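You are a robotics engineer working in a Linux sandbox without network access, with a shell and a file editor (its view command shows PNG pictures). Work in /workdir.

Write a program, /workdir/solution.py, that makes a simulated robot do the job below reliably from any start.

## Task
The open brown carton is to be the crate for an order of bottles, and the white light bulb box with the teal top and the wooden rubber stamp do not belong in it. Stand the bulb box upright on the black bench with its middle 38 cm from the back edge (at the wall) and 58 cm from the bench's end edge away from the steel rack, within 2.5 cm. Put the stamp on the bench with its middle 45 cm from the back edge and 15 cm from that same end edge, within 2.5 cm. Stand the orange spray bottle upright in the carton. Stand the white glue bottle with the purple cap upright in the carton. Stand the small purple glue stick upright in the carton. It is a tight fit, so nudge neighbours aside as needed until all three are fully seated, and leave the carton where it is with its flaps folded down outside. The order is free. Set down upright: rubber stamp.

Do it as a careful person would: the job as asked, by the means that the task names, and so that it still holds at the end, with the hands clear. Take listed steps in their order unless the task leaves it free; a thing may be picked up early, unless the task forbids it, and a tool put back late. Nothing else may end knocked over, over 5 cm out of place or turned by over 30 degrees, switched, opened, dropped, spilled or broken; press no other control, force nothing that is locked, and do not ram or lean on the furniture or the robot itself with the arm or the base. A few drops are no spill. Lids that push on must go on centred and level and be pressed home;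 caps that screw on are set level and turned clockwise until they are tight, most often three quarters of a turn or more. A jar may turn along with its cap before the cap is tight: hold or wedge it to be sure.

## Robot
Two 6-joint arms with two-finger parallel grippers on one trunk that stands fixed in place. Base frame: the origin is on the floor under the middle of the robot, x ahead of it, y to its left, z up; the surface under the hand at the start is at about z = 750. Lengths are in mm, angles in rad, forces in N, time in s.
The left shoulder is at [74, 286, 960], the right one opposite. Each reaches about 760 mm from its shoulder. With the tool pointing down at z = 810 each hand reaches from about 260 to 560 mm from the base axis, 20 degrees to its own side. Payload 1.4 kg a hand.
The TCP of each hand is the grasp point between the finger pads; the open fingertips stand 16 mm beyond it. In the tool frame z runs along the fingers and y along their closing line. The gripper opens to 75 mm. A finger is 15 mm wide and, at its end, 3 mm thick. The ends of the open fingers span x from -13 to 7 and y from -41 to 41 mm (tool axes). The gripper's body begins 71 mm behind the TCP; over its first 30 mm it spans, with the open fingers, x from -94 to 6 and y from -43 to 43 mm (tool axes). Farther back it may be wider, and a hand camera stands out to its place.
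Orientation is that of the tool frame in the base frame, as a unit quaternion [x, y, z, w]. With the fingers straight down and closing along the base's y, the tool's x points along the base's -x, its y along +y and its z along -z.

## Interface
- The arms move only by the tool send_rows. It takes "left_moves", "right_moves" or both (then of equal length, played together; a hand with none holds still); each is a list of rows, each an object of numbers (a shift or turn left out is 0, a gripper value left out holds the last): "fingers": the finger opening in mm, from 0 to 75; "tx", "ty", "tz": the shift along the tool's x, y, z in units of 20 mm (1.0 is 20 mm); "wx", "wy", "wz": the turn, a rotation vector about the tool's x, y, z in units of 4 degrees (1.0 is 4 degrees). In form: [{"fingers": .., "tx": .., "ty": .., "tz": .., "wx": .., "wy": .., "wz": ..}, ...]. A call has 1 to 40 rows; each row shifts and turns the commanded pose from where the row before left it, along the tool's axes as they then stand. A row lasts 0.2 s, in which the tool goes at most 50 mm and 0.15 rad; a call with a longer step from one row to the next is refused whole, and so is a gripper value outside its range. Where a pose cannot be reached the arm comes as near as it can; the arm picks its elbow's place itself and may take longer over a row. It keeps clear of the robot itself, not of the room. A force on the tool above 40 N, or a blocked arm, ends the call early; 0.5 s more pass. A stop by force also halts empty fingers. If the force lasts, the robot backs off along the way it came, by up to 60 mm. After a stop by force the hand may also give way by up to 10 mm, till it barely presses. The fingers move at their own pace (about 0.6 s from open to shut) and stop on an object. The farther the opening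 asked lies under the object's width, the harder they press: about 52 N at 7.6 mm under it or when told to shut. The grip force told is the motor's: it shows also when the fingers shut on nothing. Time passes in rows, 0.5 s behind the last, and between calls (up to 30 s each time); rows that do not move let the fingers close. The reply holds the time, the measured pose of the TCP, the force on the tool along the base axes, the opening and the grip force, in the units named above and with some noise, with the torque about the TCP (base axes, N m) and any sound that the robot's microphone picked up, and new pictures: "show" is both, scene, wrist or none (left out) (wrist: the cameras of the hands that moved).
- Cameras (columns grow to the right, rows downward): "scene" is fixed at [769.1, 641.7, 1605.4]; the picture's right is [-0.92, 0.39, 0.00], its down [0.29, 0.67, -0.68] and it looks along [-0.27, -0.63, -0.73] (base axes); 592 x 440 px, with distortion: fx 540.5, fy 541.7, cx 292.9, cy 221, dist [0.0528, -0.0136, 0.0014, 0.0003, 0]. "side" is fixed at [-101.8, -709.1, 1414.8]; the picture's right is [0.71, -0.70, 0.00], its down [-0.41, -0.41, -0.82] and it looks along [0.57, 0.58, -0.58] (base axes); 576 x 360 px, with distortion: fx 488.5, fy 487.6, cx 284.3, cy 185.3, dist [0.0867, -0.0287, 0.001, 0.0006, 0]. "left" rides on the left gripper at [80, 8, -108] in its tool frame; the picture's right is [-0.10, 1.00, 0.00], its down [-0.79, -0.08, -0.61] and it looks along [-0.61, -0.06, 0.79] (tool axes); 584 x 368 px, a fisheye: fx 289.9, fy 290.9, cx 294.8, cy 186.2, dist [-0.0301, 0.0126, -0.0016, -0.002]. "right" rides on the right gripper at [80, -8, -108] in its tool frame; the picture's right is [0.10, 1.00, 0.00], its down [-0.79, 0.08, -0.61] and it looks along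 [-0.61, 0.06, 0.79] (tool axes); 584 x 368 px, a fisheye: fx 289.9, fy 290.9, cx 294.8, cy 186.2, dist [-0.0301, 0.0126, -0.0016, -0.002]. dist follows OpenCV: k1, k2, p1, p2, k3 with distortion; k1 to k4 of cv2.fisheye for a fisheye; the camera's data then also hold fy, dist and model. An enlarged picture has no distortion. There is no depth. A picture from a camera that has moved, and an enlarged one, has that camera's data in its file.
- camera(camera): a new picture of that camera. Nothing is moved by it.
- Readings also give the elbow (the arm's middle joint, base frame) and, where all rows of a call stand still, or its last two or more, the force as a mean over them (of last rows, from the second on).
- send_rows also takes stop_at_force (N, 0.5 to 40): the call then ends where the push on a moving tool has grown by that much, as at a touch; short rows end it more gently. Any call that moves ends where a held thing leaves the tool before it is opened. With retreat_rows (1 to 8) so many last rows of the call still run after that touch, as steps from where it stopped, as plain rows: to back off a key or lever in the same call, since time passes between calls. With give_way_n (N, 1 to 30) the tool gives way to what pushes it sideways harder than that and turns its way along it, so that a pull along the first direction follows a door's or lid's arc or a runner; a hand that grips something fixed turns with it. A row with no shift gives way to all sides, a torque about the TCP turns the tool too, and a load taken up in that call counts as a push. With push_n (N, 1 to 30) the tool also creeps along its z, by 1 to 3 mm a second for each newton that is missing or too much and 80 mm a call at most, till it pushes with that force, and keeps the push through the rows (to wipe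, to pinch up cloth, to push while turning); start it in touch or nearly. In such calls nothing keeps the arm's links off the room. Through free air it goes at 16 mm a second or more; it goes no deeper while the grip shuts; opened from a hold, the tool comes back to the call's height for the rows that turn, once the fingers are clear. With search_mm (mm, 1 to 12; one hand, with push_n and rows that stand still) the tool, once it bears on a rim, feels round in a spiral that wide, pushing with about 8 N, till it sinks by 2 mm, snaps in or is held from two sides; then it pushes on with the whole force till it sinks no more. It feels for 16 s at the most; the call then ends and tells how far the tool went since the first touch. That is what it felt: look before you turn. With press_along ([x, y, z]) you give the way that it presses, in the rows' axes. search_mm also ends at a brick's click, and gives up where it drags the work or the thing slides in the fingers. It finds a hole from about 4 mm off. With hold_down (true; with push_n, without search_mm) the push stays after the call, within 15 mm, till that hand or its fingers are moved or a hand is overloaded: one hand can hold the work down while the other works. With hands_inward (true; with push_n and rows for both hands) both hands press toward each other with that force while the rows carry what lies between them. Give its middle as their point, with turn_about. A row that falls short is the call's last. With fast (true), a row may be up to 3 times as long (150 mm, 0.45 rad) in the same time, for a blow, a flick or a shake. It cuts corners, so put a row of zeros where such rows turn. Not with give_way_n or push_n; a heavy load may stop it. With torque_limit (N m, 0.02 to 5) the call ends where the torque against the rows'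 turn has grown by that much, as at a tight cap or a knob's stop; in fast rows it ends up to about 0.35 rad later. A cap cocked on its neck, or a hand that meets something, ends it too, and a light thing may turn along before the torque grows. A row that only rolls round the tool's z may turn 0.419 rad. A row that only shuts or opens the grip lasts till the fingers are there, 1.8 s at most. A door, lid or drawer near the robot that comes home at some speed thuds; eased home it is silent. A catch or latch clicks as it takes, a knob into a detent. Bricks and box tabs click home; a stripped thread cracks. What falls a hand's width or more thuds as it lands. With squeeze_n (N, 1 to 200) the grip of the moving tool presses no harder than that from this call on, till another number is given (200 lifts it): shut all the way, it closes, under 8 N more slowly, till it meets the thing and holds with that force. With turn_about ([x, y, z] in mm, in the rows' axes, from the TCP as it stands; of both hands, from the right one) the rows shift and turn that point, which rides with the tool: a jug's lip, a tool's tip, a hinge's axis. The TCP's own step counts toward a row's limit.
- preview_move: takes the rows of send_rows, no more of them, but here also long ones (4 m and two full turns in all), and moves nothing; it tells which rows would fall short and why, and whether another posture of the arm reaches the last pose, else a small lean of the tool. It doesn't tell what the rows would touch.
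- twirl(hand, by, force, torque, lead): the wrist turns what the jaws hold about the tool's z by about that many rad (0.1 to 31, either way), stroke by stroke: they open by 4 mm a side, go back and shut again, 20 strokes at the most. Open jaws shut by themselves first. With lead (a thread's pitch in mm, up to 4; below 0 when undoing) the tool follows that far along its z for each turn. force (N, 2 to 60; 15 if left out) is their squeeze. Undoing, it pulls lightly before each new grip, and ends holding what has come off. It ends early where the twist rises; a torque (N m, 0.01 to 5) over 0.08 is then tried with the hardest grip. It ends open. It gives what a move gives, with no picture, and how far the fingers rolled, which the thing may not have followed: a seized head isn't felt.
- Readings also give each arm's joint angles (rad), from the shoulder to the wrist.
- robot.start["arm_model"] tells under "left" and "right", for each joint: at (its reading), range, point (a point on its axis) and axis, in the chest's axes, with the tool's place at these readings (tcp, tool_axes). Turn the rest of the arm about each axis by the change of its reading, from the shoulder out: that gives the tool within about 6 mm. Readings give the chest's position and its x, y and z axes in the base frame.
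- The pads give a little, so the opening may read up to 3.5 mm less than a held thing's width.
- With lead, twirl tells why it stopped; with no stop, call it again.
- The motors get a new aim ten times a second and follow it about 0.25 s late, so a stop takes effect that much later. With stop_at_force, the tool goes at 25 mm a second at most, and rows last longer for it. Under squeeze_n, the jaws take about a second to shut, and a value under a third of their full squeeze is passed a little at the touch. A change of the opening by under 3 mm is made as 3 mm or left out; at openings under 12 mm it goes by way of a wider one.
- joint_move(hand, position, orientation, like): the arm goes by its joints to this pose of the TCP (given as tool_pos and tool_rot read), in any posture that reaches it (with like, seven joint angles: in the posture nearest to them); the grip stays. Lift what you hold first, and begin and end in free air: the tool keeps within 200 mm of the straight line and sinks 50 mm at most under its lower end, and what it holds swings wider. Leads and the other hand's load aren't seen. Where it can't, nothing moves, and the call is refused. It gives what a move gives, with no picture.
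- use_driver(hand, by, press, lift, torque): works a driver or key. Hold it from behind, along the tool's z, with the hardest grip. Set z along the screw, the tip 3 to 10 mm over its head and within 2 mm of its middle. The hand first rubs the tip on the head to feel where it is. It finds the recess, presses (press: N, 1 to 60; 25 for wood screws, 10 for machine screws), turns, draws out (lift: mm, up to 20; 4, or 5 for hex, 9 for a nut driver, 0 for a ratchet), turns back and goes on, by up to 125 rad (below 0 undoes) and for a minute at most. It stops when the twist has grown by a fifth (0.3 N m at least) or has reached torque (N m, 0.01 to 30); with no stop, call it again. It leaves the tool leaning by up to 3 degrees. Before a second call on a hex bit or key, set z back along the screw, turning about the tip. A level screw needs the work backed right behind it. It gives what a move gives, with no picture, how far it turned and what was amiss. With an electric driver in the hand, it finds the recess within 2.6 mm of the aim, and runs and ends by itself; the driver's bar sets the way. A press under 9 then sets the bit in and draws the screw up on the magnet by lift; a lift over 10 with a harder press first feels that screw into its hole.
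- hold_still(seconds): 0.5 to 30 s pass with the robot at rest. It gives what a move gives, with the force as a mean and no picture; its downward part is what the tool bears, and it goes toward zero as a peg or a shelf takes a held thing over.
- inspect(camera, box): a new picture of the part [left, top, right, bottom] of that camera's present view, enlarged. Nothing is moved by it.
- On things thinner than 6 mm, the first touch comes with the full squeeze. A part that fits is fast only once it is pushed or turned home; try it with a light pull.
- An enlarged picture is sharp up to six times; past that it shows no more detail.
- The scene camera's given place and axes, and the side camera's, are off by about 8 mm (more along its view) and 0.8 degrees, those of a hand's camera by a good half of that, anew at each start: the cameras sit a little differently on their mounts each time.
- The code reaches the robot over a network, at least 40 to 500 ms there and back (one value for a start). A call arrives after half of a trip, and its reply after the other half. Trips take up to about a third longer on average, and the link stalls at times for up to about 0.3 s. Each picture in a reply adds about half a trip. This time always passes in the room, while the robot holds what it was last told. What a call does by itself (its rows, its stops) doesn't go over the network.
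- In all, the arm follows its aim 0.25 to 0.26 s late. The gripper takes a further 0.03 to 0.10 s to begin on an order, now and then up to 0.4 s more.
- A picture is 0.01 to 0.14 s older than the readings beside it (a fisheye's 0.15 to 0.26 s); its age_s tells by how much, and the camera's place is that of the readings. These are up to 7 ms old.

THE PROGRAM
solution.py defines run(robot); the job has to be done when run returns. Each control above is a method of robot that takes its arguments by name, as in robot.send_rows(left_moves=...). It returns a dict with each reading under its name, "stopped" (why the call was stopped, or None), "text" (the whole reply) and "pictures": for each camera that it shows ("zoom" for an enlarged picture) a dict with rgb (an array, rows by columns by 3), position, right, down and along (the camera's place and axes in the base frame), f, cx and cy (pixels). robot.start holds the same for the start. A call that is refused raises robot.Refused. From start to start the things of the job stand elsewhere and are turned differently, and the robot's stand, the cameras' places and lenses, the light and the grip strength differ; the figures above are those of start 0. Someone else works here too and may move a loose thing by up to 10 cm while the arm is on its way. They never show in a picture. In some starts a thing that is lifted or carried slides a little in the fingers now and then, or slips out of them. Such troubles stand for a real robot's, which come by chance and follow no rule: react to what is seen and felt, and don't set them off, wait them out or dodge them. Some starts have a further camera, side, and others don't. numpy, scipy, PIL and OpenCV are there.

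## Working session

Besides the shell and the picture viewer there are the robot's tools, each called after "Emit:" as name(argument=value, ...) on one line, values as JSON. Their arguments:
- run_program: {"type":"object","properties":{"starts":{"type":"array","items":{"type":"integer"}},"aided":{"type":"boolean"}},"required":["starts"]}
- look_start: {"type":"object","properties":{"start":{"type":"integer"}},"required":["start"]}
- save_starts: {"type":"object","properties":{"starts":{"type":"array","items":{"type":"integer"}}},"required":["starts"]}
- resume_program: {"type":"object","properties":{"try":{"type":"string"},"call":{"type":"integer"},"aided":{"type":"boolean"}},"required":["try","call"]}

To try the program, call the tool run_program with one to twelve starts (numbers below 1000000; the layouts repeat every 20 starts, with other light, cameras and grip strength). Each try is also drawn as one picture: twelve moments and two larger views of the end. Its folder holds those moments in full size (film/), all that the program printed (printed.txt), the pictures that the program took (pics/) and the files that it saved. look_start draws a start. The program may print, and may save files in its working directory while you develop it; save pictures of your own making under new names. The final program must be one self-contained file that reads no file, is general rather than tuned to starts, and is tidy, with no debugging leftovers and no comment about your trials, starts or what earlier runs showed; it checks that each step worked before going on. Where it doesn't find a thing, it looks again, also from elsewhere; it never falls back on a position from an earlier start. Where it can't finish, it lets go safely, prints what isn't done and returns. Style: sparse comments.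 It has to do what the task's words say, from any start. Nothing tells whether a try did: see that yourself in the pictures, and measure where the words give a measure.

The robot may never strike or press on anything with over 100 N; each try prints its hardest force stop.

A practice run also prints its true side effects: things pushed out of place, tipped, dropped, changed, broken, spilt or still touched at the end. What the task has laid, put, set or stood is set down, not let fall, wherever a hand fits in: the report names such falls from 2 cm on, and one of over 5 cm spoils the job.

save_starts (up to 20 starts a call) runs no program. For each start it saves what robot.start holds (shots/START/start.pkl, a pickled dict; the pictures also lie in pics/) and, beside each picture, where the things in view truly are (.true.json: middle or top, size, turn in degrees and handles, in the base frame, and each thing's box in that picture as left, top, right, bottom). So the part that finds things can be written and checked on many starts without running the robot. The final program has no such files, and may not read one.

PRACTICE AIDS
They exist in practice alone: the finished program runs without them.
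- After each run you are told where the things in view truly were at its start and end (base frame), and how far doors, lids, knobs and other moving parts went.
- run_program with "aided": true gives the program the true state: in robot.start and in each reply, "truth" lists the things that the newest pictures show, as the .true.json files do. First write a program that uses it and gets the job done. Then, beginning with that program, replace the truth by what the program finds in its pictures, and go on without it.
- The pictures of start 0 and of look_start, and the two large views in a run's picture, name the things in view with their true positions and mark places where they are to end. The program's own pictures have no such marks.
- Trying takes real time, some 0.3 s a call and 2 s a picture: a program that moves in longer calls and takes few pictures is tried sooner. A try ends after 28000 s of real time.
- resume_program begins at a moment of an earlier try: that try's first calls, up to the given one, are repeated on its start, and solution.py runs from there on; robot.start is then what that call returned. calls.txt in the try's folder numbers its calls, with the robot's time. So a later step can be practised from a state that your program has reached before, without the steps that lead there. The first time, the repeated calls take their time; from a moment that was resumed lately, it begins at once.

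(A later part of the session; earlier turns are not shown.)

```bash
        """The best move for a thing: to where it belongs, or else to a place to grip it anew."""
        planners, targets = [self.planner(hand, name) for hand in SIDES], self.targets(name)
        plans = [plan for planner in planners for plan in planner.transfers(*targets)]
        if min([plan.cost for plan in plans], default=np.inf) > REGRIP_COST + 2:
            spots, costs = parking_targets(self.world, name, self.bench, self.clutter)
            onward = np.min([planner.onward_costs(spots, targets[0], np.minimum(targets[1], 5))
                             for planner in planners], 0)
            costs += np.minimum(onward, 8) + REGRIP_COST * (1 + self.moves[name])
            plans += [replace(plan, parks=True) for planner in planners for plan in planner.transfers(spots, costs)]
        return min([plan for plan in plans if plan.cost < 3 * HOPELESS], key=lambda plan: plan.cost, default=None)

    def next_plan(self):
        undone = [name for name in self.undone() if name not in self.missing]
        in_the_way = [name for name in undone if self.packed(name)]
        bottles = [name for name in undone if name in BOTTLES]
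        plans = []
        for name in in_the_way or [name for name in undone if name in GOALS] + bottles[:1]:
            plan = self.plan(name)
            if plan and (in_the_way or not plan.parks):
                return plan
            plans += [plan] if plan else []
        return min(plans, key=lambda plan: self.moves[plan.name], default=None)

    # ---- moving one thing

    def take(self, plan):
        world, name, hand, way = self.world, plan.name, plan.hand, plan.take.bare
        arm, thing = self.arms[hand], THINGS[name]
        arm.set_fingers(opening_for(plan.width, thing.spare))
        self.travel(hand, world.joints(hand, nudge(plan.take.pose @ plan.grip, way[-1])))
        distances = (length_of(way), 38, 0, 0)
        for start, end in zip(distances, distances[1:]):
            world.loosen(name, spread_of(3, 0, 0, 3))
            self.look([hand], at=[name, "carton"] if self.packed(name) else [name])
            change = between(plan.take.pose, world.state[name])
            if name in self.missing or norm(change[:3]) > 9 or norm(change[3:]) > 0.2:
                raise Trouble(f"the {thing.label} has moved")
            tools = nudge(world.state[name] @ plan.grip, along(way, start, end))
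            if norm(tools[-1, :3, 3] - self.tool(hand)[:3, 3]) > 4:
                self.glide(hand, tools, within=3)
        arm.set_fingers(0, 0, 0, 0, 0, 0, squeeze_n=thing.squeeze)
        DEBUG and print("   shut", arm.opening)
        if not -6 < arm.opening - plan.width < 5:
            arm.set_fingers(opening_for(plan.width, thing.spare))
            raise Trouble(f"the {thing.label} was not gripped")
        grip = inverse(world.state[name]) @ self.tool(hand)
        off_centre = (inverse(plan.grip) @ grip)[Y, 3]
        self.hold = Hold(name, hand, grip @ shift(y=-off_centre), plan.width)
        self.moves[name] += 1
        arm.balance = apply(inverse(self.hold.grip), np.array([[0, 0, thing.balance_z]]))[0]
        pose = self.tool(hand) @ inverse(self.hold.grip)
        arm.aim = arm.joints
        arm.bear(thing.weight)
        self.glide(hand, nudge(pose, along(plan.take.laden, 0, length_of(plan.take.laden))) @ self.hold.grip)
        self.check_hold()

    def check_hold(self):
        hold = self.hold
        if self.arms[hold.hand].opening < hold.width - 12:
            raise Trouble(f"the {THINGS[hold.name].label} slipped out")
        near = norm(self.tool(hold.hand)[:2, 3] - self.world.state["carton"][:2, 3]) < 150
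        self.look(SIDES if near else [hold.hand], at=[hold.name, "carton"] if near else [hold.name])

    def choose_stop(self, planned, parks):
        """Where to leave the thing, now that it is known how it hangs in the hand."""
        hold = self.hold
        planner = self.planner(hold.hand, hold.name)
        stops = [replace(planner.stop(planned.pose, hold.grip, hold.width, LEAVE_SPARE))] if parks and planned else []
        if not parks:
            stops = list(planner.leaves(hold.grip, hold.width, *self.targets(hold.name)))
        if min([stop.cost for stop in stops], default=np.inf) > HOPELESS:
            stops += planner.leaves(hold.grip, hold.width,
                                    *parking_targets(self.world, hold.name, self.bench, self.clutter))
        stop = min(stops, key=lambda stop: stop.cost, default=None)
        if stop is None or not np.isfinite(stop.cost):
            raise Trouble(f"there is no place to leave the {THINGS[hold.name].label}")
        return stop

    def lower(self, stop):
        """Brings the held thing down in stages, looking at each. Tells whether it got there."""
        world, hold = self.world, self.hold
        arm, top = self.arms[hold.hand], length_of(stop.laden)
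        inside = world.in_carton(stop.pose[:3, 3])
        in_carton = inverse(world.state["carton"]) @ stop.pose
        self.travel(hold.hand, world.joints(hold.hand, nudge(stop.pose, stop.laden[-1]) @ hold.grip))
        planned, heights = hold.grip, (top, top - 12, 80, 16, -2) if inside else (top, 16, -2)
        for start, end in zip(heights, heights[1:]):
            self.check_hold()
            change = between(planned, hold.grip)
            pose = world.state["carton"] @ in_carton if inside else stop.pose
            if norm(change[:3]) > 12 or norm(change[3:]) > 0.12 or norm((pose - stop.pose)[:3, 3]) > 10:
                return False
            self.glide(hold.hand, nudge(pose, along(stop.laden, start, end)) @ hold.grip, within=3 if end > 0 else None)
        weight = arm.weight
        arm.bear(0.0)
        for _ in range(3):
            self.check_hold()
            now = world.state[hold.name]
            DEBUG and print("   down", (now[:3, 3] - pose[:3, 3]).round(1), round(lean(now) / DEG, 1))
            if now[Z, 3] - pose[Z, 3] < 3.5:
                return True
            arm.follow(world.joints(hold.hand, shift(z=-6) @ world.links(hold.hand, arm.aim)[-1]), 10, learn=0)
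        arm.bear(weight)
        return False

    def leave(self, planned=None, parks=True):
        world, hold = self.world, self.hold
        for _ in range(3):
            stop = self.choose_stop(planned, parks)
            if self.lower(stop):
                break
            self.lift_clear()
        else:
            raise Trouble(f"the {THINGS[hold.name].label} did not go down")
        arm = self.arms[hold.hand]
        self.hold, arm.balance = None, np.zeros(3)
        arm.set_fingers(arm.opening + 4, arm.opening + 9, opening_for(hold.width, LEAVE_SPARE))
        world.stand(hold.name)
        self.back_out(hold.hand)

    def lift_clear(self):
        hold = self.hold
        pose = self.tool(hold.hand) @ inverse(hold.grip)
        floor = self.world.floor_at(pose[:3, 3])
        way, _ = self.planner(hold.hand, hold.name).laden_way(shift(z=floor - pose[Z, 3]) @ pose, hold.grip, hold.width)
        if pose[Z, 3] - floor < length_of(way) - 5:
            steps = along(way, pose[Z, 3] - floor, length_of(way))
            self.glide(hold.hand, nudge(pose, steps - steps[0]) @ hold.grip)
        self.check_hold()

    def recover(self):
        """After trouble: sets down what is held and takes the hands clear."""
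        hold = self.hold
        if hold and self.arms[hold.hand].opening > hold.width - 12:
            self.lift_clear()
            self.leave()
        elif hold:
            self.hold, self.arms[hold.hand].weight, self.arms[hold.hand].balance = None, 0.0, np.zeros(3)
            self.missing.add(hold.name)
        for hand in SIDES:
            self.back_out(hand)

    def survey(self):
        views = self.look()
        self.find_things(views)
        for name in sorted(self.missing):
            self.search(name)

    def work(self):
        self.prepare()
        for _ in range(20):
            try:
                self.recover()
                self.survey()
                plan = self.next_plan()
                if plan is None:
                    return
                DEBUG and print("PLAN", plan.name, plan.hand, "parks" * plan.parks, round(plan.take.cost, 1), round(plan.leave.cost, 1), "tilt", round(180 - lean(plan.grip) / DEG), plan.grip[:3, 3].round(), plan.leave.pose[:3, 3].round())
                self.take(plan)
                self.leave(plan.leave, plan.parks)
            except Trouble as trouble:
                print(f"Trying again: {trouble}.")


def run(robot):
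    job = Job(robot)
    try:
        job.work()
    except (Trouble, robot.Refused) as trouble:
        print(f"Stopped: {trouble}.")
    left = job.undone() if job.bench is not None else [*GOALS, *BOTTLES]
    print("Not in place: " + ", ".join(THINGS[name].label for name in left) if left else "All done.")
E
sed -i 's/^from dataclasses import dataclass$/from dataclasses import dataclass, replace/' parts/1_geometry.py
./build.sh lib; cd dev; cat > t_plan.py <<'E'
from util import *
sol.DEBUG=False
class R: pass
def desc(p,w):
    loc=inverse(w.state['carton'])@p.leave.pose
    return f"{p.name} {p.hand[0]}{'P' if p.parks else ''} {p.take.cost:.1f}+{p.leave.cost:.1f} t{180-lean(p.grip)/DEG:.0f} z{p.grip[2,3]:.0f}"+(f" [{loc[0,3]:.0f},{loc[1,3]:.0f},{heading(loc)/DEG:.0f}]" if w.in_carton(p.leave.pose[:3,3]) else '')
for k in map(int,sys.argv[1:]):
    d,T=shot(k); r=R(); r.start=d; job=Job(r); w=job.world
    for n,P in T.items(): w.add(n,P,spread_of(1,1,1,1))
    c=T['carton'][:3,3]; job.bench=shift(c[0]+570,c[1]+400,750); job.missing=set()
    if 'stamp' not in T: w.add('stamp',shift(c[0]+21,c[1]+21,753)@turn(Z,np.pi/2),spread_of(1,1,1,1))
    for h,side in SIDES.items(): job.arms[h].joints=job.posts[h]=joints_for(h, shift(250, 430 * side, 1160) @ pointing(-0.75 * side, 0.75))
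    out=[]; t0=time.time()
    for i in range(10):
        p=job.next_plan()
        if p is None: break
        pl=job.planner(p.hand,p.name)
        a=w.joints(p.hand,nudge(p.take.pose,p.take.laden[-1])@p.grip); b=w.joints(p.hand,nudge(p.leave.pose,p.leave.laden[-1])@p.grip)
        r1=job.planner(p.hand).route(job.posts[p.hand],w.joints(p.hand,nudge(p.take.pose@p.grip,p.take.bare[-1])),opening_for(p.width,13))
        r2=pl.route(a,b,p.width,p.grip)
        out.append(desc(p,w)+' r'+''.join('X' if r is None else str(len(r)) for r in (r1,r2))); w.state[p.name]=p.leave.pose; job.moves[p.name]+=1
    print(k,' | '.join(out),job.undone() or '',round(time.time()-t0),flush=True)
E
export OMP_NUM_THREADS=1; (python3 t_plan.py $(seq 0 9) > o1.txt 2>&1 &  python3 t_plan.py $(seq 10 19) > o2.txt 2>&1; wait); cat o1.txt o2.txt
```

```text
0 box r 5.1+0.7 t25 z103 r23 | stamp l 2.2+0.8 t20 z61 r23 | stick r 0.4+2.7 t0 z76 [-4,28,30] r23 | glue r 0.4+1.5 t24 z144 [-48,-4,-90] r23 | spray r 0.7+2.1 t45 z209 [36,-4,45] r23  12
1 box r 5.4+1.1 t30 z103 r23 | stamp l 2.2+0.8 t20 z61 r23 | stick l 0.5+2.2 t40 z76 [-8,-24,-90] r23 | glue r 0.4+1.7 t32 z144 [-48,0,-105] r33 | spray l 0.3+2.1 t30 z209 [40,0,120] r23  10
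2 box lP 5.0+4.9 t20 z98 r23 | stamp l 2.1+0.9 t25 z61 r33 | box r 1.4+0.8 t45 z88 r33 | stick rP 0.5+6.1 t48 z76 r32 | stick l 0.9+3.3 t40 z86 [8,-28,-165] r23 | glue l 0.5+1.5 t32 z144 [44,-0,120] r33 | spray l 0.5+2.0 t50 z209 [-36,-0,45] r23  18
3 box r 5.4+0.9 t30 z103 r23 | stamp l 2.4+0.8 t20 z61 r23 | stick r 0.8+3.1 t8 z86 [-8,-28,180] r23 | glue r 0.4+1.6 t32 z144 [-48,0,-105] r23 | spray l 0.4+2.0 t35 z209 [36,0,135] r23  9
4 box r 6.7+1.1 t40 z103 r23 | stamp l 2.2+0.9 t25 z61 r33 | stick r 0.4+4.9 t40 z76 [-8,-28,-60] r23 | glue r 0.3+1.5 t32 z144 [-48,0,75] r23 | spray r 1.0+1.9 t65 z209 [36,0,-45] r23  12
5 box r 5.1+0.7 t25 z103 r23 | stamp l 2.2+1.3 t25 z61 r33 | stick r 0.4+2.4 t0 z76 [8,-28,-135] r23 | glue r 0.3+1.7 t24 z144 [48,0,-75] r23 | spray r 0.6+1.8 t50 z209 [-36,-0,-135] r23  10
6 box lP 5.2+4.6 t20 z98 r23 | stamp l 2.1+0.9 t25 z61 r33 | box r 1.3+0.7 t50 z88 r23 | stick r 0.8+4.9 t40 z86 [-4,-24,180] r33 | glue r 0.4+1.5 t40 z143 [-48,0,90] r23 | spray r 1.1+2.5 t80 z209 [36,4,135] r23  14
7 box lP 5.0+4.6 t20 z98 r23 | stamp l 2.1+0.8 t20 z61 r23 | box r 1.1+0.8 t50 z88 r23 | stick rP 0.6+6.2 t56 z76 r33 | stick l 0.8+2.4 t8 z86 [8,24,-0] r23 | glue l 0.5+1.6 t40 z143 [44,-4,-120] r23 | spray l 0.3+2.0 t40 z209 [-36,-4,-45] r23  16
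8 box lP 5.2+4.4 t20 z98 r23 | stamp l 2.1+0.8 t25 z61 r23 | box r 1.0+0.8 t45 z88 r23 | stick rP 0.3+6.1 t16 z76 r22 | stick l 0.7+2.3 t48 z76 [-8,-24,150] r23 | glue r 0.3+1.8 t32 z144 [-40,8,45] r23 | spray l 0.5+2.0 t50 z209 [40,0,-60] r23  13
9 box lP 9.7+10.2 t35 z103 r34 | stamp l 10.7+1.2 t30 z61 r33 | box r 1.1+11.5 t55 z88 r23 | stick rP 3.7+7.6 t72 z86 r23 | stick l 0.8+2.3 t48 z86 [8,-24,-150] r33 | glue r 0.3+1.7 t40 z143 [44,4,120] r23 | spray l 0.6+2.2 t55 z209 [-36,0,-120] r23  22
10 box r 5.2+0.7 t25 z103 r23 | stamp l 2.2+0.8 t20 z61 r33 | stick r 0.4+2.7 t0 z76 [-4,-28,90] r23 | glue r 0.4+1.6 t24 z144 [-44,0,-105] r33 | spray r 0.6+2.1 t50 z209 [36,4,-45] r23  14
11 box r 5.4+0.7 t30 z103 r23 | stamp l 2.1+0.8 t20 z61 r33 | stick l 0.6+1.9 t40 z76 [-8,-24,-165] r33 | glue r 0.3+1.7 t32 z144 [-40,8,-135] r23 | spray l 0.3+2.0 t35 z209 [40,0,-60] r23  11
12 box r 5.3+0.7 t30 z103 r23 | stamp l 2.2+0.9 t25 z61 r23 | stick r 0.9+2.8 t0 z86 [8,-24,-120] r33 | glue r 0.3+1.6 t32 z144 [44,4,-60] r23 | spray r 0.7+2.1 t55 z209 [-36,4,-135] r23  9
13 box r 8.1+0.8 t40 z103 r23 | stamp l 3.5+1.2 t25 z61 r33 | stick r 0.4+3.4 t48 z76 [12,-28,45] r23 | glue r 0.5+1.8 t40 z143 [44,4,-60] r23 | spray l 0.6+2.0 t55 z209 [-36,-0,-135] r23  9
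14 box r 5.4+0.9 t30 z103 r23 | stamp l 2.1+0.8 t20 z61 r23 | stick l 0.9+3.5 t48 z86 [4,-28,-150] r23 | glue r 0.3+1.5 t32 z144 [48,0,-75] r23 | spray l 0.3+2.2 t35 z209 [-40,0,60] r23  10
15 box r 4.8+0.7 t10 z98 r23 | stamp l 2.2+0.8 t20 z61 r23 | stick r 0.4+2.4 t0 z76 [12,-28,15] r23 | glue r 0.6+1.7 t24 z144 [48,4,105] r22 | spray l 0.5+1.7 t45 z209 [-32,-0,45] r23  11
16 box r 5.3+0.7 t30 z103 r23 | stamp l 2.3+0.9 t25 z61 r23 | stick r 0.5+2.9 t0 z76 [-12,-28,-0] r23 | glue r 0.4+1.7 t24 z144 [-52,4,90] r33 | spray l 0.5+2.1 t45 z209 [32,0,135] r23  10
17 box r 5.4+1.5 t30 z103 r23 | stamp l 2.1+0.8 t20 z61 r23 | stick r 0.5+3.8 t40 z76 [8,24,-60] r23 | glue l 0.6+1.6 t32 z144 [48,-4,-105] r23 | spray l 0.4+2.1 t45 z209 [-40,0,-60] r23  11
18 box rP 5.4+4.4 t30 z103 r23 | stamp l 5.5+1.0 t30 z61 r23 | box r 1.0+0.7 t55 z88 r23 | stick rP 0.3+5.5 t32 z76 r33 | stick l 0.9+2.2 t40 z86 [8,-24,-90] r23 | glue r 0.4+1.9 t48 z143 [40,8,135] r23 | spray r 0.7+2.4 t60 z209 [-40,0,-135] r23  16
19 box rP 5.6+4.5 t30 z103 r23 | stamp l 5.4+1.1 t30 z61 r23 | box r 1.6+0.8 t60 z88 r23 | stick rP 0.3+5.8 t40 z76 r23 | stick l 0.4+3.4 t40 z76 [4,-28,180] r23 | glue l 0.7+1.4 t56 z143 [44,0,-75] r23 | spray l 0.4+2.2 t45 z209 [-40,0,60] r23  16
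```

```bash
cd /workdir && ls -la . parts dev runs && cat build.sh && wc -l parts/*
```

```text
.:
total 48
drwxr-xr-x  8 agent agent 4096 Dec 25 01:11 .
drwxr-xr-x 22 root  root  4096 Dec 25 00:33 ..
-rwxr-xr-x  1 agent agent  371 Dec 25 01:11 build.sh
drwxr-xr-x  2 agent agent 4096 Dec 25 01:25 dev
drwxr-xr-x  2 agent agent 4096 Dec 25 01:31 parts
drwxr-xr-x  2 agent agent 4096 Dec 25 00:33 pics
drwxr-xr-x 10 agent agent 4096 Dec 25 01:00 runs
drwxr-xr-x 22 agent agent 4096 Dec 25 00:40 shots
-rw-r--r--  1 agent agent 6312 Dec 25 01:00 solution.py
drwxr-xr-x  3 agent agent 4096 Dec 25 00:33 start0

dev:
total 66600
drwxr-xr-x 2 agent agent     4096 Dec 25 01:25 .
drwxr-xr-x 8 agent agent     4096 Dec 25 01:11 ..
-rw-r--r-- 1 agent agent     1944 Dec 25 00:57 armerr.py
-rw-r--r-- 1 agent agent     4550 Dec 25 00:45 base.py
-rw-r--r-- 1 agent agent      845 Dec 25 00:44 k0.py
-rw-r--r-- 1 agent agent      746 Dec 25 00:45 k1.py
-rw-r--r-- 1 agent agent  2588200 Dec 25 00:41 m1.png
-rw-r--r-- 1 agent agent  1724743 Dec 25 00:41 m2.png
-rw-r--r-- 1 agent agent      528 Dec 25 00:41 mont.py
-rw-r--r-- 1 agent agent     2165 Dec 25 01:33 o1.txt
-rw-r--r-- 1 agent agent     2022 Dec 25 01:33 o2.txt
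-rw-r--r-- 1 agent agent     2035 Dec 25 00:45 p_collect.py
-rw-r--r-- 1 agent agent     1762 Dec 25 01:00 p_fric.py
-rw-r--r-- 1 agent agent     1776 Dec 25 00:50 p_shape.py
-rw-r--r-- 1 agent agent     2252 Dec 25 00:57 shape.json
-rw-r--r-- 1 agent agent     6695 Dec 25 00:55 shapefit.py
-rw-r--r-- 1 agent agent    82454 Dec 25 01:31 sol.py
-rw-r--r-- 1 agent agent      660 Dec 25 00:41 summ.py
-rw-r--r-- 1 agent agent   602749 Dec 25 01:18 t.png
-rw-r--r-- 1 agent agent      641 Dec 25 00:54 t1.py
-rw-r--r-- 1 agent agent     1404 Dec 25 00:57 t2.py
-rw-r--r-- 1 agent agent     1170 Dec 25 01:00 t3.py
-rw-r--r-- 1 agent agent      694 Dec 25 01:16 t_b2.py
-rw-r--r-- 1 agent agent     1169 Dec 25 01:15 t_bench.py
-rw-r--r-- 1 agent agent      977 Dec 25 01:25 t_box.py
-rw-r--r-- 1 agent agent     1316 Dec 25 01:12 t_cal.py
-rw-r--r-- 1 agent agent     1788 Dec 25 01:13 t_col.py
-rw-r--r-- 1 agent agent      466 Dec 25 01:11 t_find.py
-rw-r--r-- 1 agent agent      742 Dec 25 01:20 t_fr.py
-rw-r--r-- 1 agent agent     1307 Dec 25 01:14 t_knob.py
-rw-r--r-- 1 agent agent     1516 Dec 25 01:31 t_plan.py
-rw-r--r-- 1 agent agent      652 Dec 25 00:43 tile.py
-rw-r--r-- 1 agent agent     2167 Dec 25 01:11 util.py
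-rw-r--r-- 1 agent agent 63033429 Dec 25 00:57 views.pkl
-rw-r--r-- 1 agent agent     9492 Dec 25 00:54 vis0.py
-rw-r--r-- 1 agent agent      794 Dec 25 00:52 w2.py
-rw-r--r-- 1 agent agent      567 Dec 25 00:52 w3.py
-rw-r--r-- 1 agent agent     1617 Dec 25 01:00 warp.py

parts:
total 104
drwxr-xr-x 2 agent agent  4096 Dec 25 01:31 .
drwxr-xr-x 8 agent agent  4096 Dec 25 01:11 ..
-rw-r--r-- 1 agent agent  5092 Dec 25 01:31 1_geometry.py
-rw-r--r-- 1 agent agent  8725 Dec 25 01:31 2_shapes.py
-rw-r--r-- 1 agent agent 11073 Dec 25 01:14 3_vision.py
-rw-r--r-- 1 agent agent 18026 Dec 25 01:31 4_world.py
-rw-r--r-- 1 agent agent 16333 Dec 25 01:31 5_planning.py
-rw-r--r-- 1 agent agent  4181 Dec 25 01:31 6_arm.py
-rw-r--r-- 1 agent agent 19010 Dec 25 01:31 7_job.py

runs:
total 40
drwxr-xr-x 10 agent agent 4096 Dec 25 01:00 .
drwxr-xr-x  8 agent agent 4096 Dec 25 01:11 ..
drwxr-xr-x  4 agent agent 4096 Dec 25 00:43 002_start1
drwxr-xr-x  4 agent agent 4096 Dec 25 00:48 003_start1
drwxr-xr-x  4 agent agent 4096 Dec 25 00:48 003_start4
drwxr-xr-x  4 agent agent 4096 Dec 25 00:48 003_start9
drwxr-xr-x  4 agent agent 4096 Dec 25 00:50 004_start13
drwxr-xr-x  4 agent agent 4096 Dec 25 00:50 004_start19
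drwxr-xr-x  4 agent agent 4096 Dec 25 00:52 005_start19
drwxr-xr-x  4 agent agent 4096 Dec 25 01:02 006_start19
#!/bin/sh
# ./build.sh      final program (lines that start with DEBUG are left out)
# ./build.sh dbg  practice program, also written to dev/sol.py
cd /workdir
{ cat parts/*.py; echo; echo "DEBUG = True"; } > dev/sol.py
if [ "$1" = dbg ]; then cat dev/sol.py dev/debug.py > solution.py
elif [ "$1" != lib ]; then cat parts/*.py | grep -v '^ *DEBUG and' > solution.py; fi
  144 parts/1_geometry.py
  184 parts/2_shapes.py
  219 parts/3_vision.py
  346 parts/4_world.py
  318 parts/5_planning.py
   84 parts/6_arm.py
  397 parts/7_job.py
 1692 total
```

```bash
cd /workdir && cat parts/1_geometry.py parts/2_shapes.py
```

```text
"""Takes a bulb box and a stamp out of a carton and packs three bottles into it.

Outlines of simple solid models are fitted to the pictures. The same fit calibrates the
cameras and the arms, so that grips and paths can be planned against the models.
Lengths are in mm and angles in rad; poses are 4 x 4 matrices, or stacks of them.
"""
import itertools
from dataclasses import dataclass, replace
from functools import lru_cache

import cv2
import numpy as np
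from scipy.sparse.csgraph import dijkstra
from scipy.spatial import ConvexHull
from scipy.spatial.transform import Rotation
from scipy.special import expit

DEG = np.pi / 180
X, Y, Z = range(3)
BENCH_Z = 750.0


class Trouble(Exception):
    """A step did not work; the job goes on from a new look at the bench."""


# ---------------------------------------------------------------- poses

def shift(x=0.0, y=0.0, z=0.0):
    offset = np.stack(np.broadcast_arrays(x, y, z), -1)
    pose = np.tile(np.eye(4), offset.shape[:-1] + (1, 1))
    pose[..., :3, 3] = offset
    return pose


def turn(axis, angle):
    i, j = (axis + 1) % 3, (axis + 2) % 3
    pose = np.tile(np.eye(4), np.shape(angle) + (1, 1))
    pose[..., i, i] = pose[..., j, j] = np.cos(angle)
    pose[..., j, i] = np.sin(angle)
    pose[..., i, j] = -np.sin(angle)
    return pose


def inverse(pose):
    return np.linalg.inv(pose)


def apply(pose, points):
    return points @ np.swapaxes(pose[..., :3, :3], -1, -2) + pose[..., None, :3, 3]


def nudge(pose, step):
    """Shifts a pose and turns it about its own origin, both in the outer axes."""
    step = np.asarray(step, float)
    spin = Rotation.from_rotvec(step[..., 3:].reshape(-1, 3)).as_matrix()
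    spun = spin.reshape(step.shape[:-1] + (3, 3)) @ pose[..., :3, :3]
    moved = np.tile(np.eye(4), spun.shape[:-2] + (1, 1))
    moved[..., :3, :3] = spun
    moved[..., :3, 3] = pose[..., :3, 3] + step[..., :3]
    return moved


def between(start, end):
    """The step for which nudge(start, step) is end."""
    spin = end[..., :3, :3] @ np.swapaxes(start[..., :3, :3], -1, -2)
    vector = Rotation.from_matrix(spin.reshape(-1, 3, 3)).as_rotvec()
    return np.concatenate([end[..., :3, 3] - start[..., :3, 3], vector.reshape(spin.shape[:-1])], -1)


def norm(vectors):
    return np.linalg.norm(vectors, axis=-1)


def unit(vectors):
    return vectors / norm(vectors)[..., None]


def lean(pose):
    return np.arccos(np.clip(pose[..., Z, Z], -1, 1))


def heading(pose):
    return np.arctan2(pose[..., Y, X], pose[..., X, X])


def combinations(*values):
    return [grid.ravel() for grid in np.meshgrid(*values, indexing="ij")]


def pointing(azimuth, tilt):
    """The tool with its fingers tilted from straight down toward an azimuth."""
    return turn(Z, azimuth) @ turn(Y, np.pi - np.asarray(tilt))


# ---------------------------------------------------------------- arm kinematics

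SIDES = {"left": 1, "right": -1}
JOINT_LOW = np.array([-1.5, -1.535, 0.42, -1.535, 0.035, -2.059])
JOINT_HIGH = np.array([1.9, 2.059, 2.9, 1.535, 3.106, 2.059])
UPPER_ARM, FOREARM, WRIST_DROP = 264.0, (245.0, 60.0), 74.0
WRIST_TO_TCP = np.array([44.0, 0.0, 166.3])


def arm_base(hand):
    return np.array([60.0, 300.0 * SIDES[hand], 960.0])


def link_poses(hand, joints):
    """Poses of the upper arm, the forearm, the wrist and the tool."""
    side = SIDES[hand]
    swing, shoulder, elbow, pitch, yaw, roll = np.moveaxis(joints, -1, 0)
    upper = shift(*arm_base(hand)) @ turn(Z, -side * swing) @ shift(20) @ turn(Y, shoulder)
    fore = upper @ shift(z=UPPER_ARM) @ turn(Y, elbow - np.pi / 2)
    wrist = fore @ shift(FOREARM[0], 0, FOREARM[1]) @ turn(Y, pitch - np.pi / 2)
    tool = (wrist @ shift(z=-WRIST_DROP) @ turn(X, side * (yaw - np.pi / 2)) @ turn(Z, side * roll)
            @ turn(Y, np.pi) @ shift(*WRIST_TO_TCP))
    return upper, fore, wrist, tool


def joints_for(hand, tool):
    """Joint angles with the elbow up; NaN where the pose is out of reach."""
    side = SIDES[hand]
    centre = tool[..., :3, 3] - tool[..., :3, :3] @ WRIST_TO_TCP - arm_base(hand)
    azimuth = np.arctan2(centre[..., Y], centre[..., X])
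    local = turn(Z, -azimuth) @ tool @ turn(Y, np.pi)
    pitch = np.arctan2(local[..., X, Z], local[..., Z, Z])
    yaw = np.arcsin(np.clip(-local[..., Y, Z], -1, 1))
    roll = np.arctan2(local[..., Y, X], local[..., Y, Y])
    out = norm(centre[..., :2]) - 20 + WRIST_DROP * np.sin(pitch)
    up = centre[..., Z] + WRIST_DROP * np.cos(pitch)
    fore = np.hypot(*FOREARM)
    cosine = (out ** 2 + up ** 2 - UPPER_ARM ** 2 - fore ** 2) / (2 * UPPER_ARM * fore)
    bend = np.arccos(np.where(abs(cosine) <= 1, cosine, np.nan))
    shoulder = np.arctan2(out, up) - np.arctan2(fore * np.sin(bend), UPPER_ARM + fore * np.cos(bend))
    elbow = bend + np.arctan2(FOREARM[1], FOREARM[0])
    return np.stack([-side * azimuth, shoulder, elbow, pitch - shoulder - elbow + np.pi,
                     np.pi / 2 + side * yaw, side * roll], -1)


def joint_room(joints):
    return np.nan_to_num(np.minimum(joints - JOINT_LOW, JOINT_HIGH - joints).min(-1), nan=-1.0)


# ---------------------------------------------------------------- solid models

CARD, ORANGE, WHITE, PURPLE, TEAL, WOOD, PLAIN, NOTHING = range(8)
FAR = 40.0


class Part:
    """A convex solid of one colour."""

    def __init__(self, colour, corners):
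        corners = np.array(corners, float)
        hull = ConvexHull(corners)
        self.colour = colour
        self.corners = corners[hull.vertices]
        self.triangles = corners[hull.simplices]
        self.planes = np.unique(hull.equations.round(4), axis=0)
        self.centre = (corners.min(0) + corners.max(0)) / 2
        self.radius = norm(corners - self.centre).max()

    def distance(self, points):
        planes = self.planes.astype(points.dtype)
        return (points @ planes[:, :3].T + planes[:, 3]).max(-1)


class Solid:
    """A union of convex parts."""

    CELL = 2.0

    def __init__(self, *parts):
        self.parts = parts
        self.corners = np.vstack([part.corners for part in parts])
        self.low, self.high = self.corners.min(0), self.corners.max(0)
        self.centre = (self.low + self.high) / 2
        self.field = None

    @lru_cache(maxsize=None)
    def skin(self, spacing):
        """Points all over the surface."""
        found = []
        for triangle in np.vstack([part.triangles for part in self.parts]):
            count = int(2 * norm(triangle - np.roll(triangle, 1, 0)).max() / spacing) + 1
            a, b = combinations(*[np.linspace(0, 1, count + 1)] * 2)
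            found.append(np.stack([a, b, 1 - a - b], 1)[a + b < 1.001] @ triangle)
        points = np.vstack(found)
        points = points[np.min([part.distance(points) for part in self.parts], 0) > -0.5]
        points = points[np.argsort(-norm(points - self.centre), kind="stable")]
        return points[np.unique((points // spacing).astype(int), axis=0, return_index=True)[1]]

    def distance(self, points):
        """Signed distance from the surface, up to FAR."""
        if len(self.parts) == 1 and len(self.parts[0].planes) <= 6:
            return np.minimum(self.parts[0].distance(points), FAR)
        if self.field is None:
            axes = [np.arange(a - FAR, b + FAR + self.CELL, self.CELL, dtype=np.float32)
                    for a, b in zip(self.low, self.high)]
            layers = np.stack(np.meshgrid(*axes, indexing="ij"), -1)
            self.field = np.minimum([np.min([part.distance(layer) for part in self.parts], 0)
                                     for layer in layers], FAR)
        cells = np.rint((points - self.low + FAR) / self.CELL).astype(np.int32)
        inside = ((cells >= 0) & (cells < self.field.shape)).all(-1)
        distance = np.full(inside.shape, FAR)
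        distance[inside] = self.field[tuple(cells[inside].T)]
        return distance


def block(xs, ys, zs):
    return list(itertools.product(xs, ys, zs))


def ring(z, half_x, half_y=None, power=2.0):
    angle = np.arange(24) * 15 * DEG
    cos, sin = np.cos(angle), np.sin(angle)
    scale = (abs(cos) ** power + abs(sin) ** power) ** (-1 / power)
    return np.stack([half_x * cos * scale, (half_y or half_x) * sin * scale, np.full(24, z)], 1)


def loft(*rings):
    return np.vstack([ring(*sizes) for sizes in rings])


def slab(half_y, *outline):
    return [(x, y, z) for x, z in outline for y in (-half_y, half_y)]


def carton_parts():
    yield Part(CARD, block((-87.5, 87.5), (-52.5, 52.5), (0, 3)))
    for s in (-1, 1):
        yield Part(CARD, block((-87.5, 87.5), (49.5 * s, 52.7 * s), (0, 121.5)))
        yield Part(CARD, block((84.5 * s, 87.6 * s), (-52.5, 52.5), (0, 118.5)))
        yield Part(CARD, [(x, y * s, z) for x in (-86, 86)
                          for y, z in ((50.6, 120.8), (53.1, 121.3), (63.4, 71.5), (65.9, 72))])
        yield Part(CARD, [(x * s, y, z) for y in (-48.2, 48.2)
                          for x, z in ((85.4, 118), (87.9, 118.4), (98.4, 68), (100.9, 68.6))])


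KNOB_Z, KNOB_RADIUS = 61.0, 16.5
SOLIDS = {
    "carton": Solid(*carton_parts()),
    "box": Solid(Part(WHITE, block((-30.2, 30.2), (-30.2, 30.2), (0, 109.5))),
                 Part(TEAL, block((-27.5, 27.5), (-27.5, 27.5), (108, 109.8)))),
    "stamp": Solid(Part(WOOD, loft(*[(KNOB_Z + KNOB_RADIUS * np.sin(a), KNOB_RADIUS * np.cos(a))
                                     for a in np.array([-60, -35, -10, 15, 40, 60, 80]) * DEG])),
                   Part(PLAIN, loft((24, 8), (50, 7))),
                   Part(PLAIN, block((-31, 31), (-16, 16), (0, 24)))),
    "stick": Solid(Part(WHITE, loft((0, 12.3), (59, 12.3))),
                   Part(PURPLE, loft((59, 12.5), (94.3, 12.5), (96.5, 9.8)))),
    "glue": Solid(Part(WHITE, loft((0, 30.5, 19.3, 2.7), (5, 33.2, 21.2, 2.7), (95.5, 33.2, 21.2, 2.7),
                                   (106.5, 27.3, 18, 2.5), (133, 10))),
                  Part(PURPLE, loft((132.8, 14.6), (147.6, 14.6))),
                  Part(PURPLE, loft((147.6, 8), (174.5, 3.4)))),
    "spray": Solid(Part(ORANGE, loft((0, 37, 23, 2.6), (4, 41.1, 26.2, 2.6), (79, 41.1, 26.2, 2.6),
                                     (95, 35.3, 22.2, 2.4), (138, 13.5))),
                   Part(ORANGE, loft((135, 13.5), (164, 13.5))),
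                   Part(ORANGE, loft((162.7, 16.4), (180, 16.4))),
                   Part(ORANGE, loft((180, 10.7), (198, 10.7))),
                   Part(WHITE, slab(11.6, (-44.4, 205), (-44.4, 221.5), (-41, 224), (17.5, 223),
                                    (30.4, 215.6), (33, 207.6), (14.4, 193.5), (-10, 193.5))),
                   Part(WHITE, slab(11.6, (14.4, 193.5), (33, 207.6), (39, 185), (33.2, 181.4))),
                   Part(ORANGE, block((-57.3, -44.4), (-7.5, 7.5), (206.4, 221.4))),
                   Part(ORANGE, slab(6.2, (-39.5, 202), (-30.7, 200), (-39.3, 177), (-46.6, 175))),
                   Part(ORANGE, slab(6.2, (-39.3, 177), (-46.6, 175), (-43.5, 155.7), (-38.6, 155.7)))),
}
CARTON_INSIDE = np.array([84.5, 49.5])
CARTON_FLOOR, CARTON_RIM = 3.2, 121.5


@dataclass
class Thing:
    label: str
    colour: int
    period: int
    rests: tuple = ()
    weight: float = 0.0
    balance_z: float = 0.0
    squeeze: float = 200.0
    spare: float = 13.0


# The period is the turn, in degrees, after which a thing looks the same; the spare is the room left at each finger.
ON_SIDE = tuple(turn(X, a * DEG) for a in (90, -90))
THINGS = {
    "carton": Thing("carton", CARD, 180),
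    "box": Thing("bulb box", TEAL, 90, ON_SIDE[:1], 0.5, 55, squeeze=25),
    "stamp": Thing("rubber stamp", WOOD, 180, ON_SIDE[:1], 0.5, 30, spare=7.5),
    "stick": Thing("glue stick", PURPLE, 1, ON_SIDE[:1], 0.3, 48, squeeze=35),
    "glue": Thing("glue bottle", PURPLE, 180, ON_SIDE[:1], 2.8, 60),
    "spray": Thing("spray bottle", ORANGE, 360, ON_SIDE, 5.4, 70),
}


def finger_parts(side):
    def part(*levels):
        return Part(PLAIN, [(x, side * y, z) for z, slanted, rib, straight, thick in levels
                            for x, y in ((slanted, 0), (slanted, 3.5), (rib, thick),
                                         (straight, thick), (straight, 0))])
    tip, pad, middle, root = (16, -7, -5, 5, 3.5), (-14, -29, -20, 8, 7.5), (-40, -50, -25, 10, 19), \
        (-56, -76, -60, 12, 23)
    return (part(tip, pad), part(pad, middle), part(middle, root),
            Part(PLAIN, block((-100, 12), (0, 23 * side), (-56, -70))))


FINGERS = {side: Solid(*finger_parts(side)) for side in (-1, 1)}
PALM = Solid(Part(PLAIN, block((-94, 6), (-43, 43), (-66, -101))),
             Part(PLAIN, block((-96, -70), (-16, 16), (-101, -122))),
             Part(PLAIN, loft((-101, 31), (-200, 31)) - [44, 0, 0]))
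HAND_CAMERA = Solid(Part(PLAIN, block((-15, 80), (-13, 13), (-113, -126))),
                    Part(PLAIN, slab(20, (71, -116), (87, -100), (104, -117), (87, -134))))
UPPER_ARM_BODY = Solid(Part(PLAIN, block((-42, 42), (-42, 42), (-45, 300))))
FOREARM_BODY = Solid(Part(PLAIN, slab(40, (-42, -35), (-42, 50), (0, 98), (280, 98), (280, 25), (35, -35))))
WRIST_BODY = Solid(Part(PLAIN, slab(36, (-35, 35), (35, 35), (100, -40), (100, -106), (30, -106), (-35, -35))))
TRUNK = (Solid(Part(PLAIN, block((-80, 160), (-450, 450), (800, 853)))),
         Solid(Part(PLAIN, block((-115, -5), (-55, 55), (850, 1900)))),
         *[Solid(Part(PLAIN, block((15, 105), (255 * side, 345 * side), (850, 1000)))) for side in (-1, 1)])

# The bench's frame: the origin is the corner between the back edge and the free end edge.
BENCH_DEPTH = 800.0
RACK = Solid(Part(PLAIN, block((-350, 0), (-1500, -790), (0, 1000))))
WALL = Solid(Part(PLAIN, block((0, 100), (-2000, 1000), (0, 1500))))
GOALS = {"box": shift(-380, -580), "stamp": shift(-450, -150)}
ELBOW_ROOM = Solid(Part(PLAIN, loft((0, 75), (100, 75))))
BOTTLES = ("stick", "glue", "spray")
```

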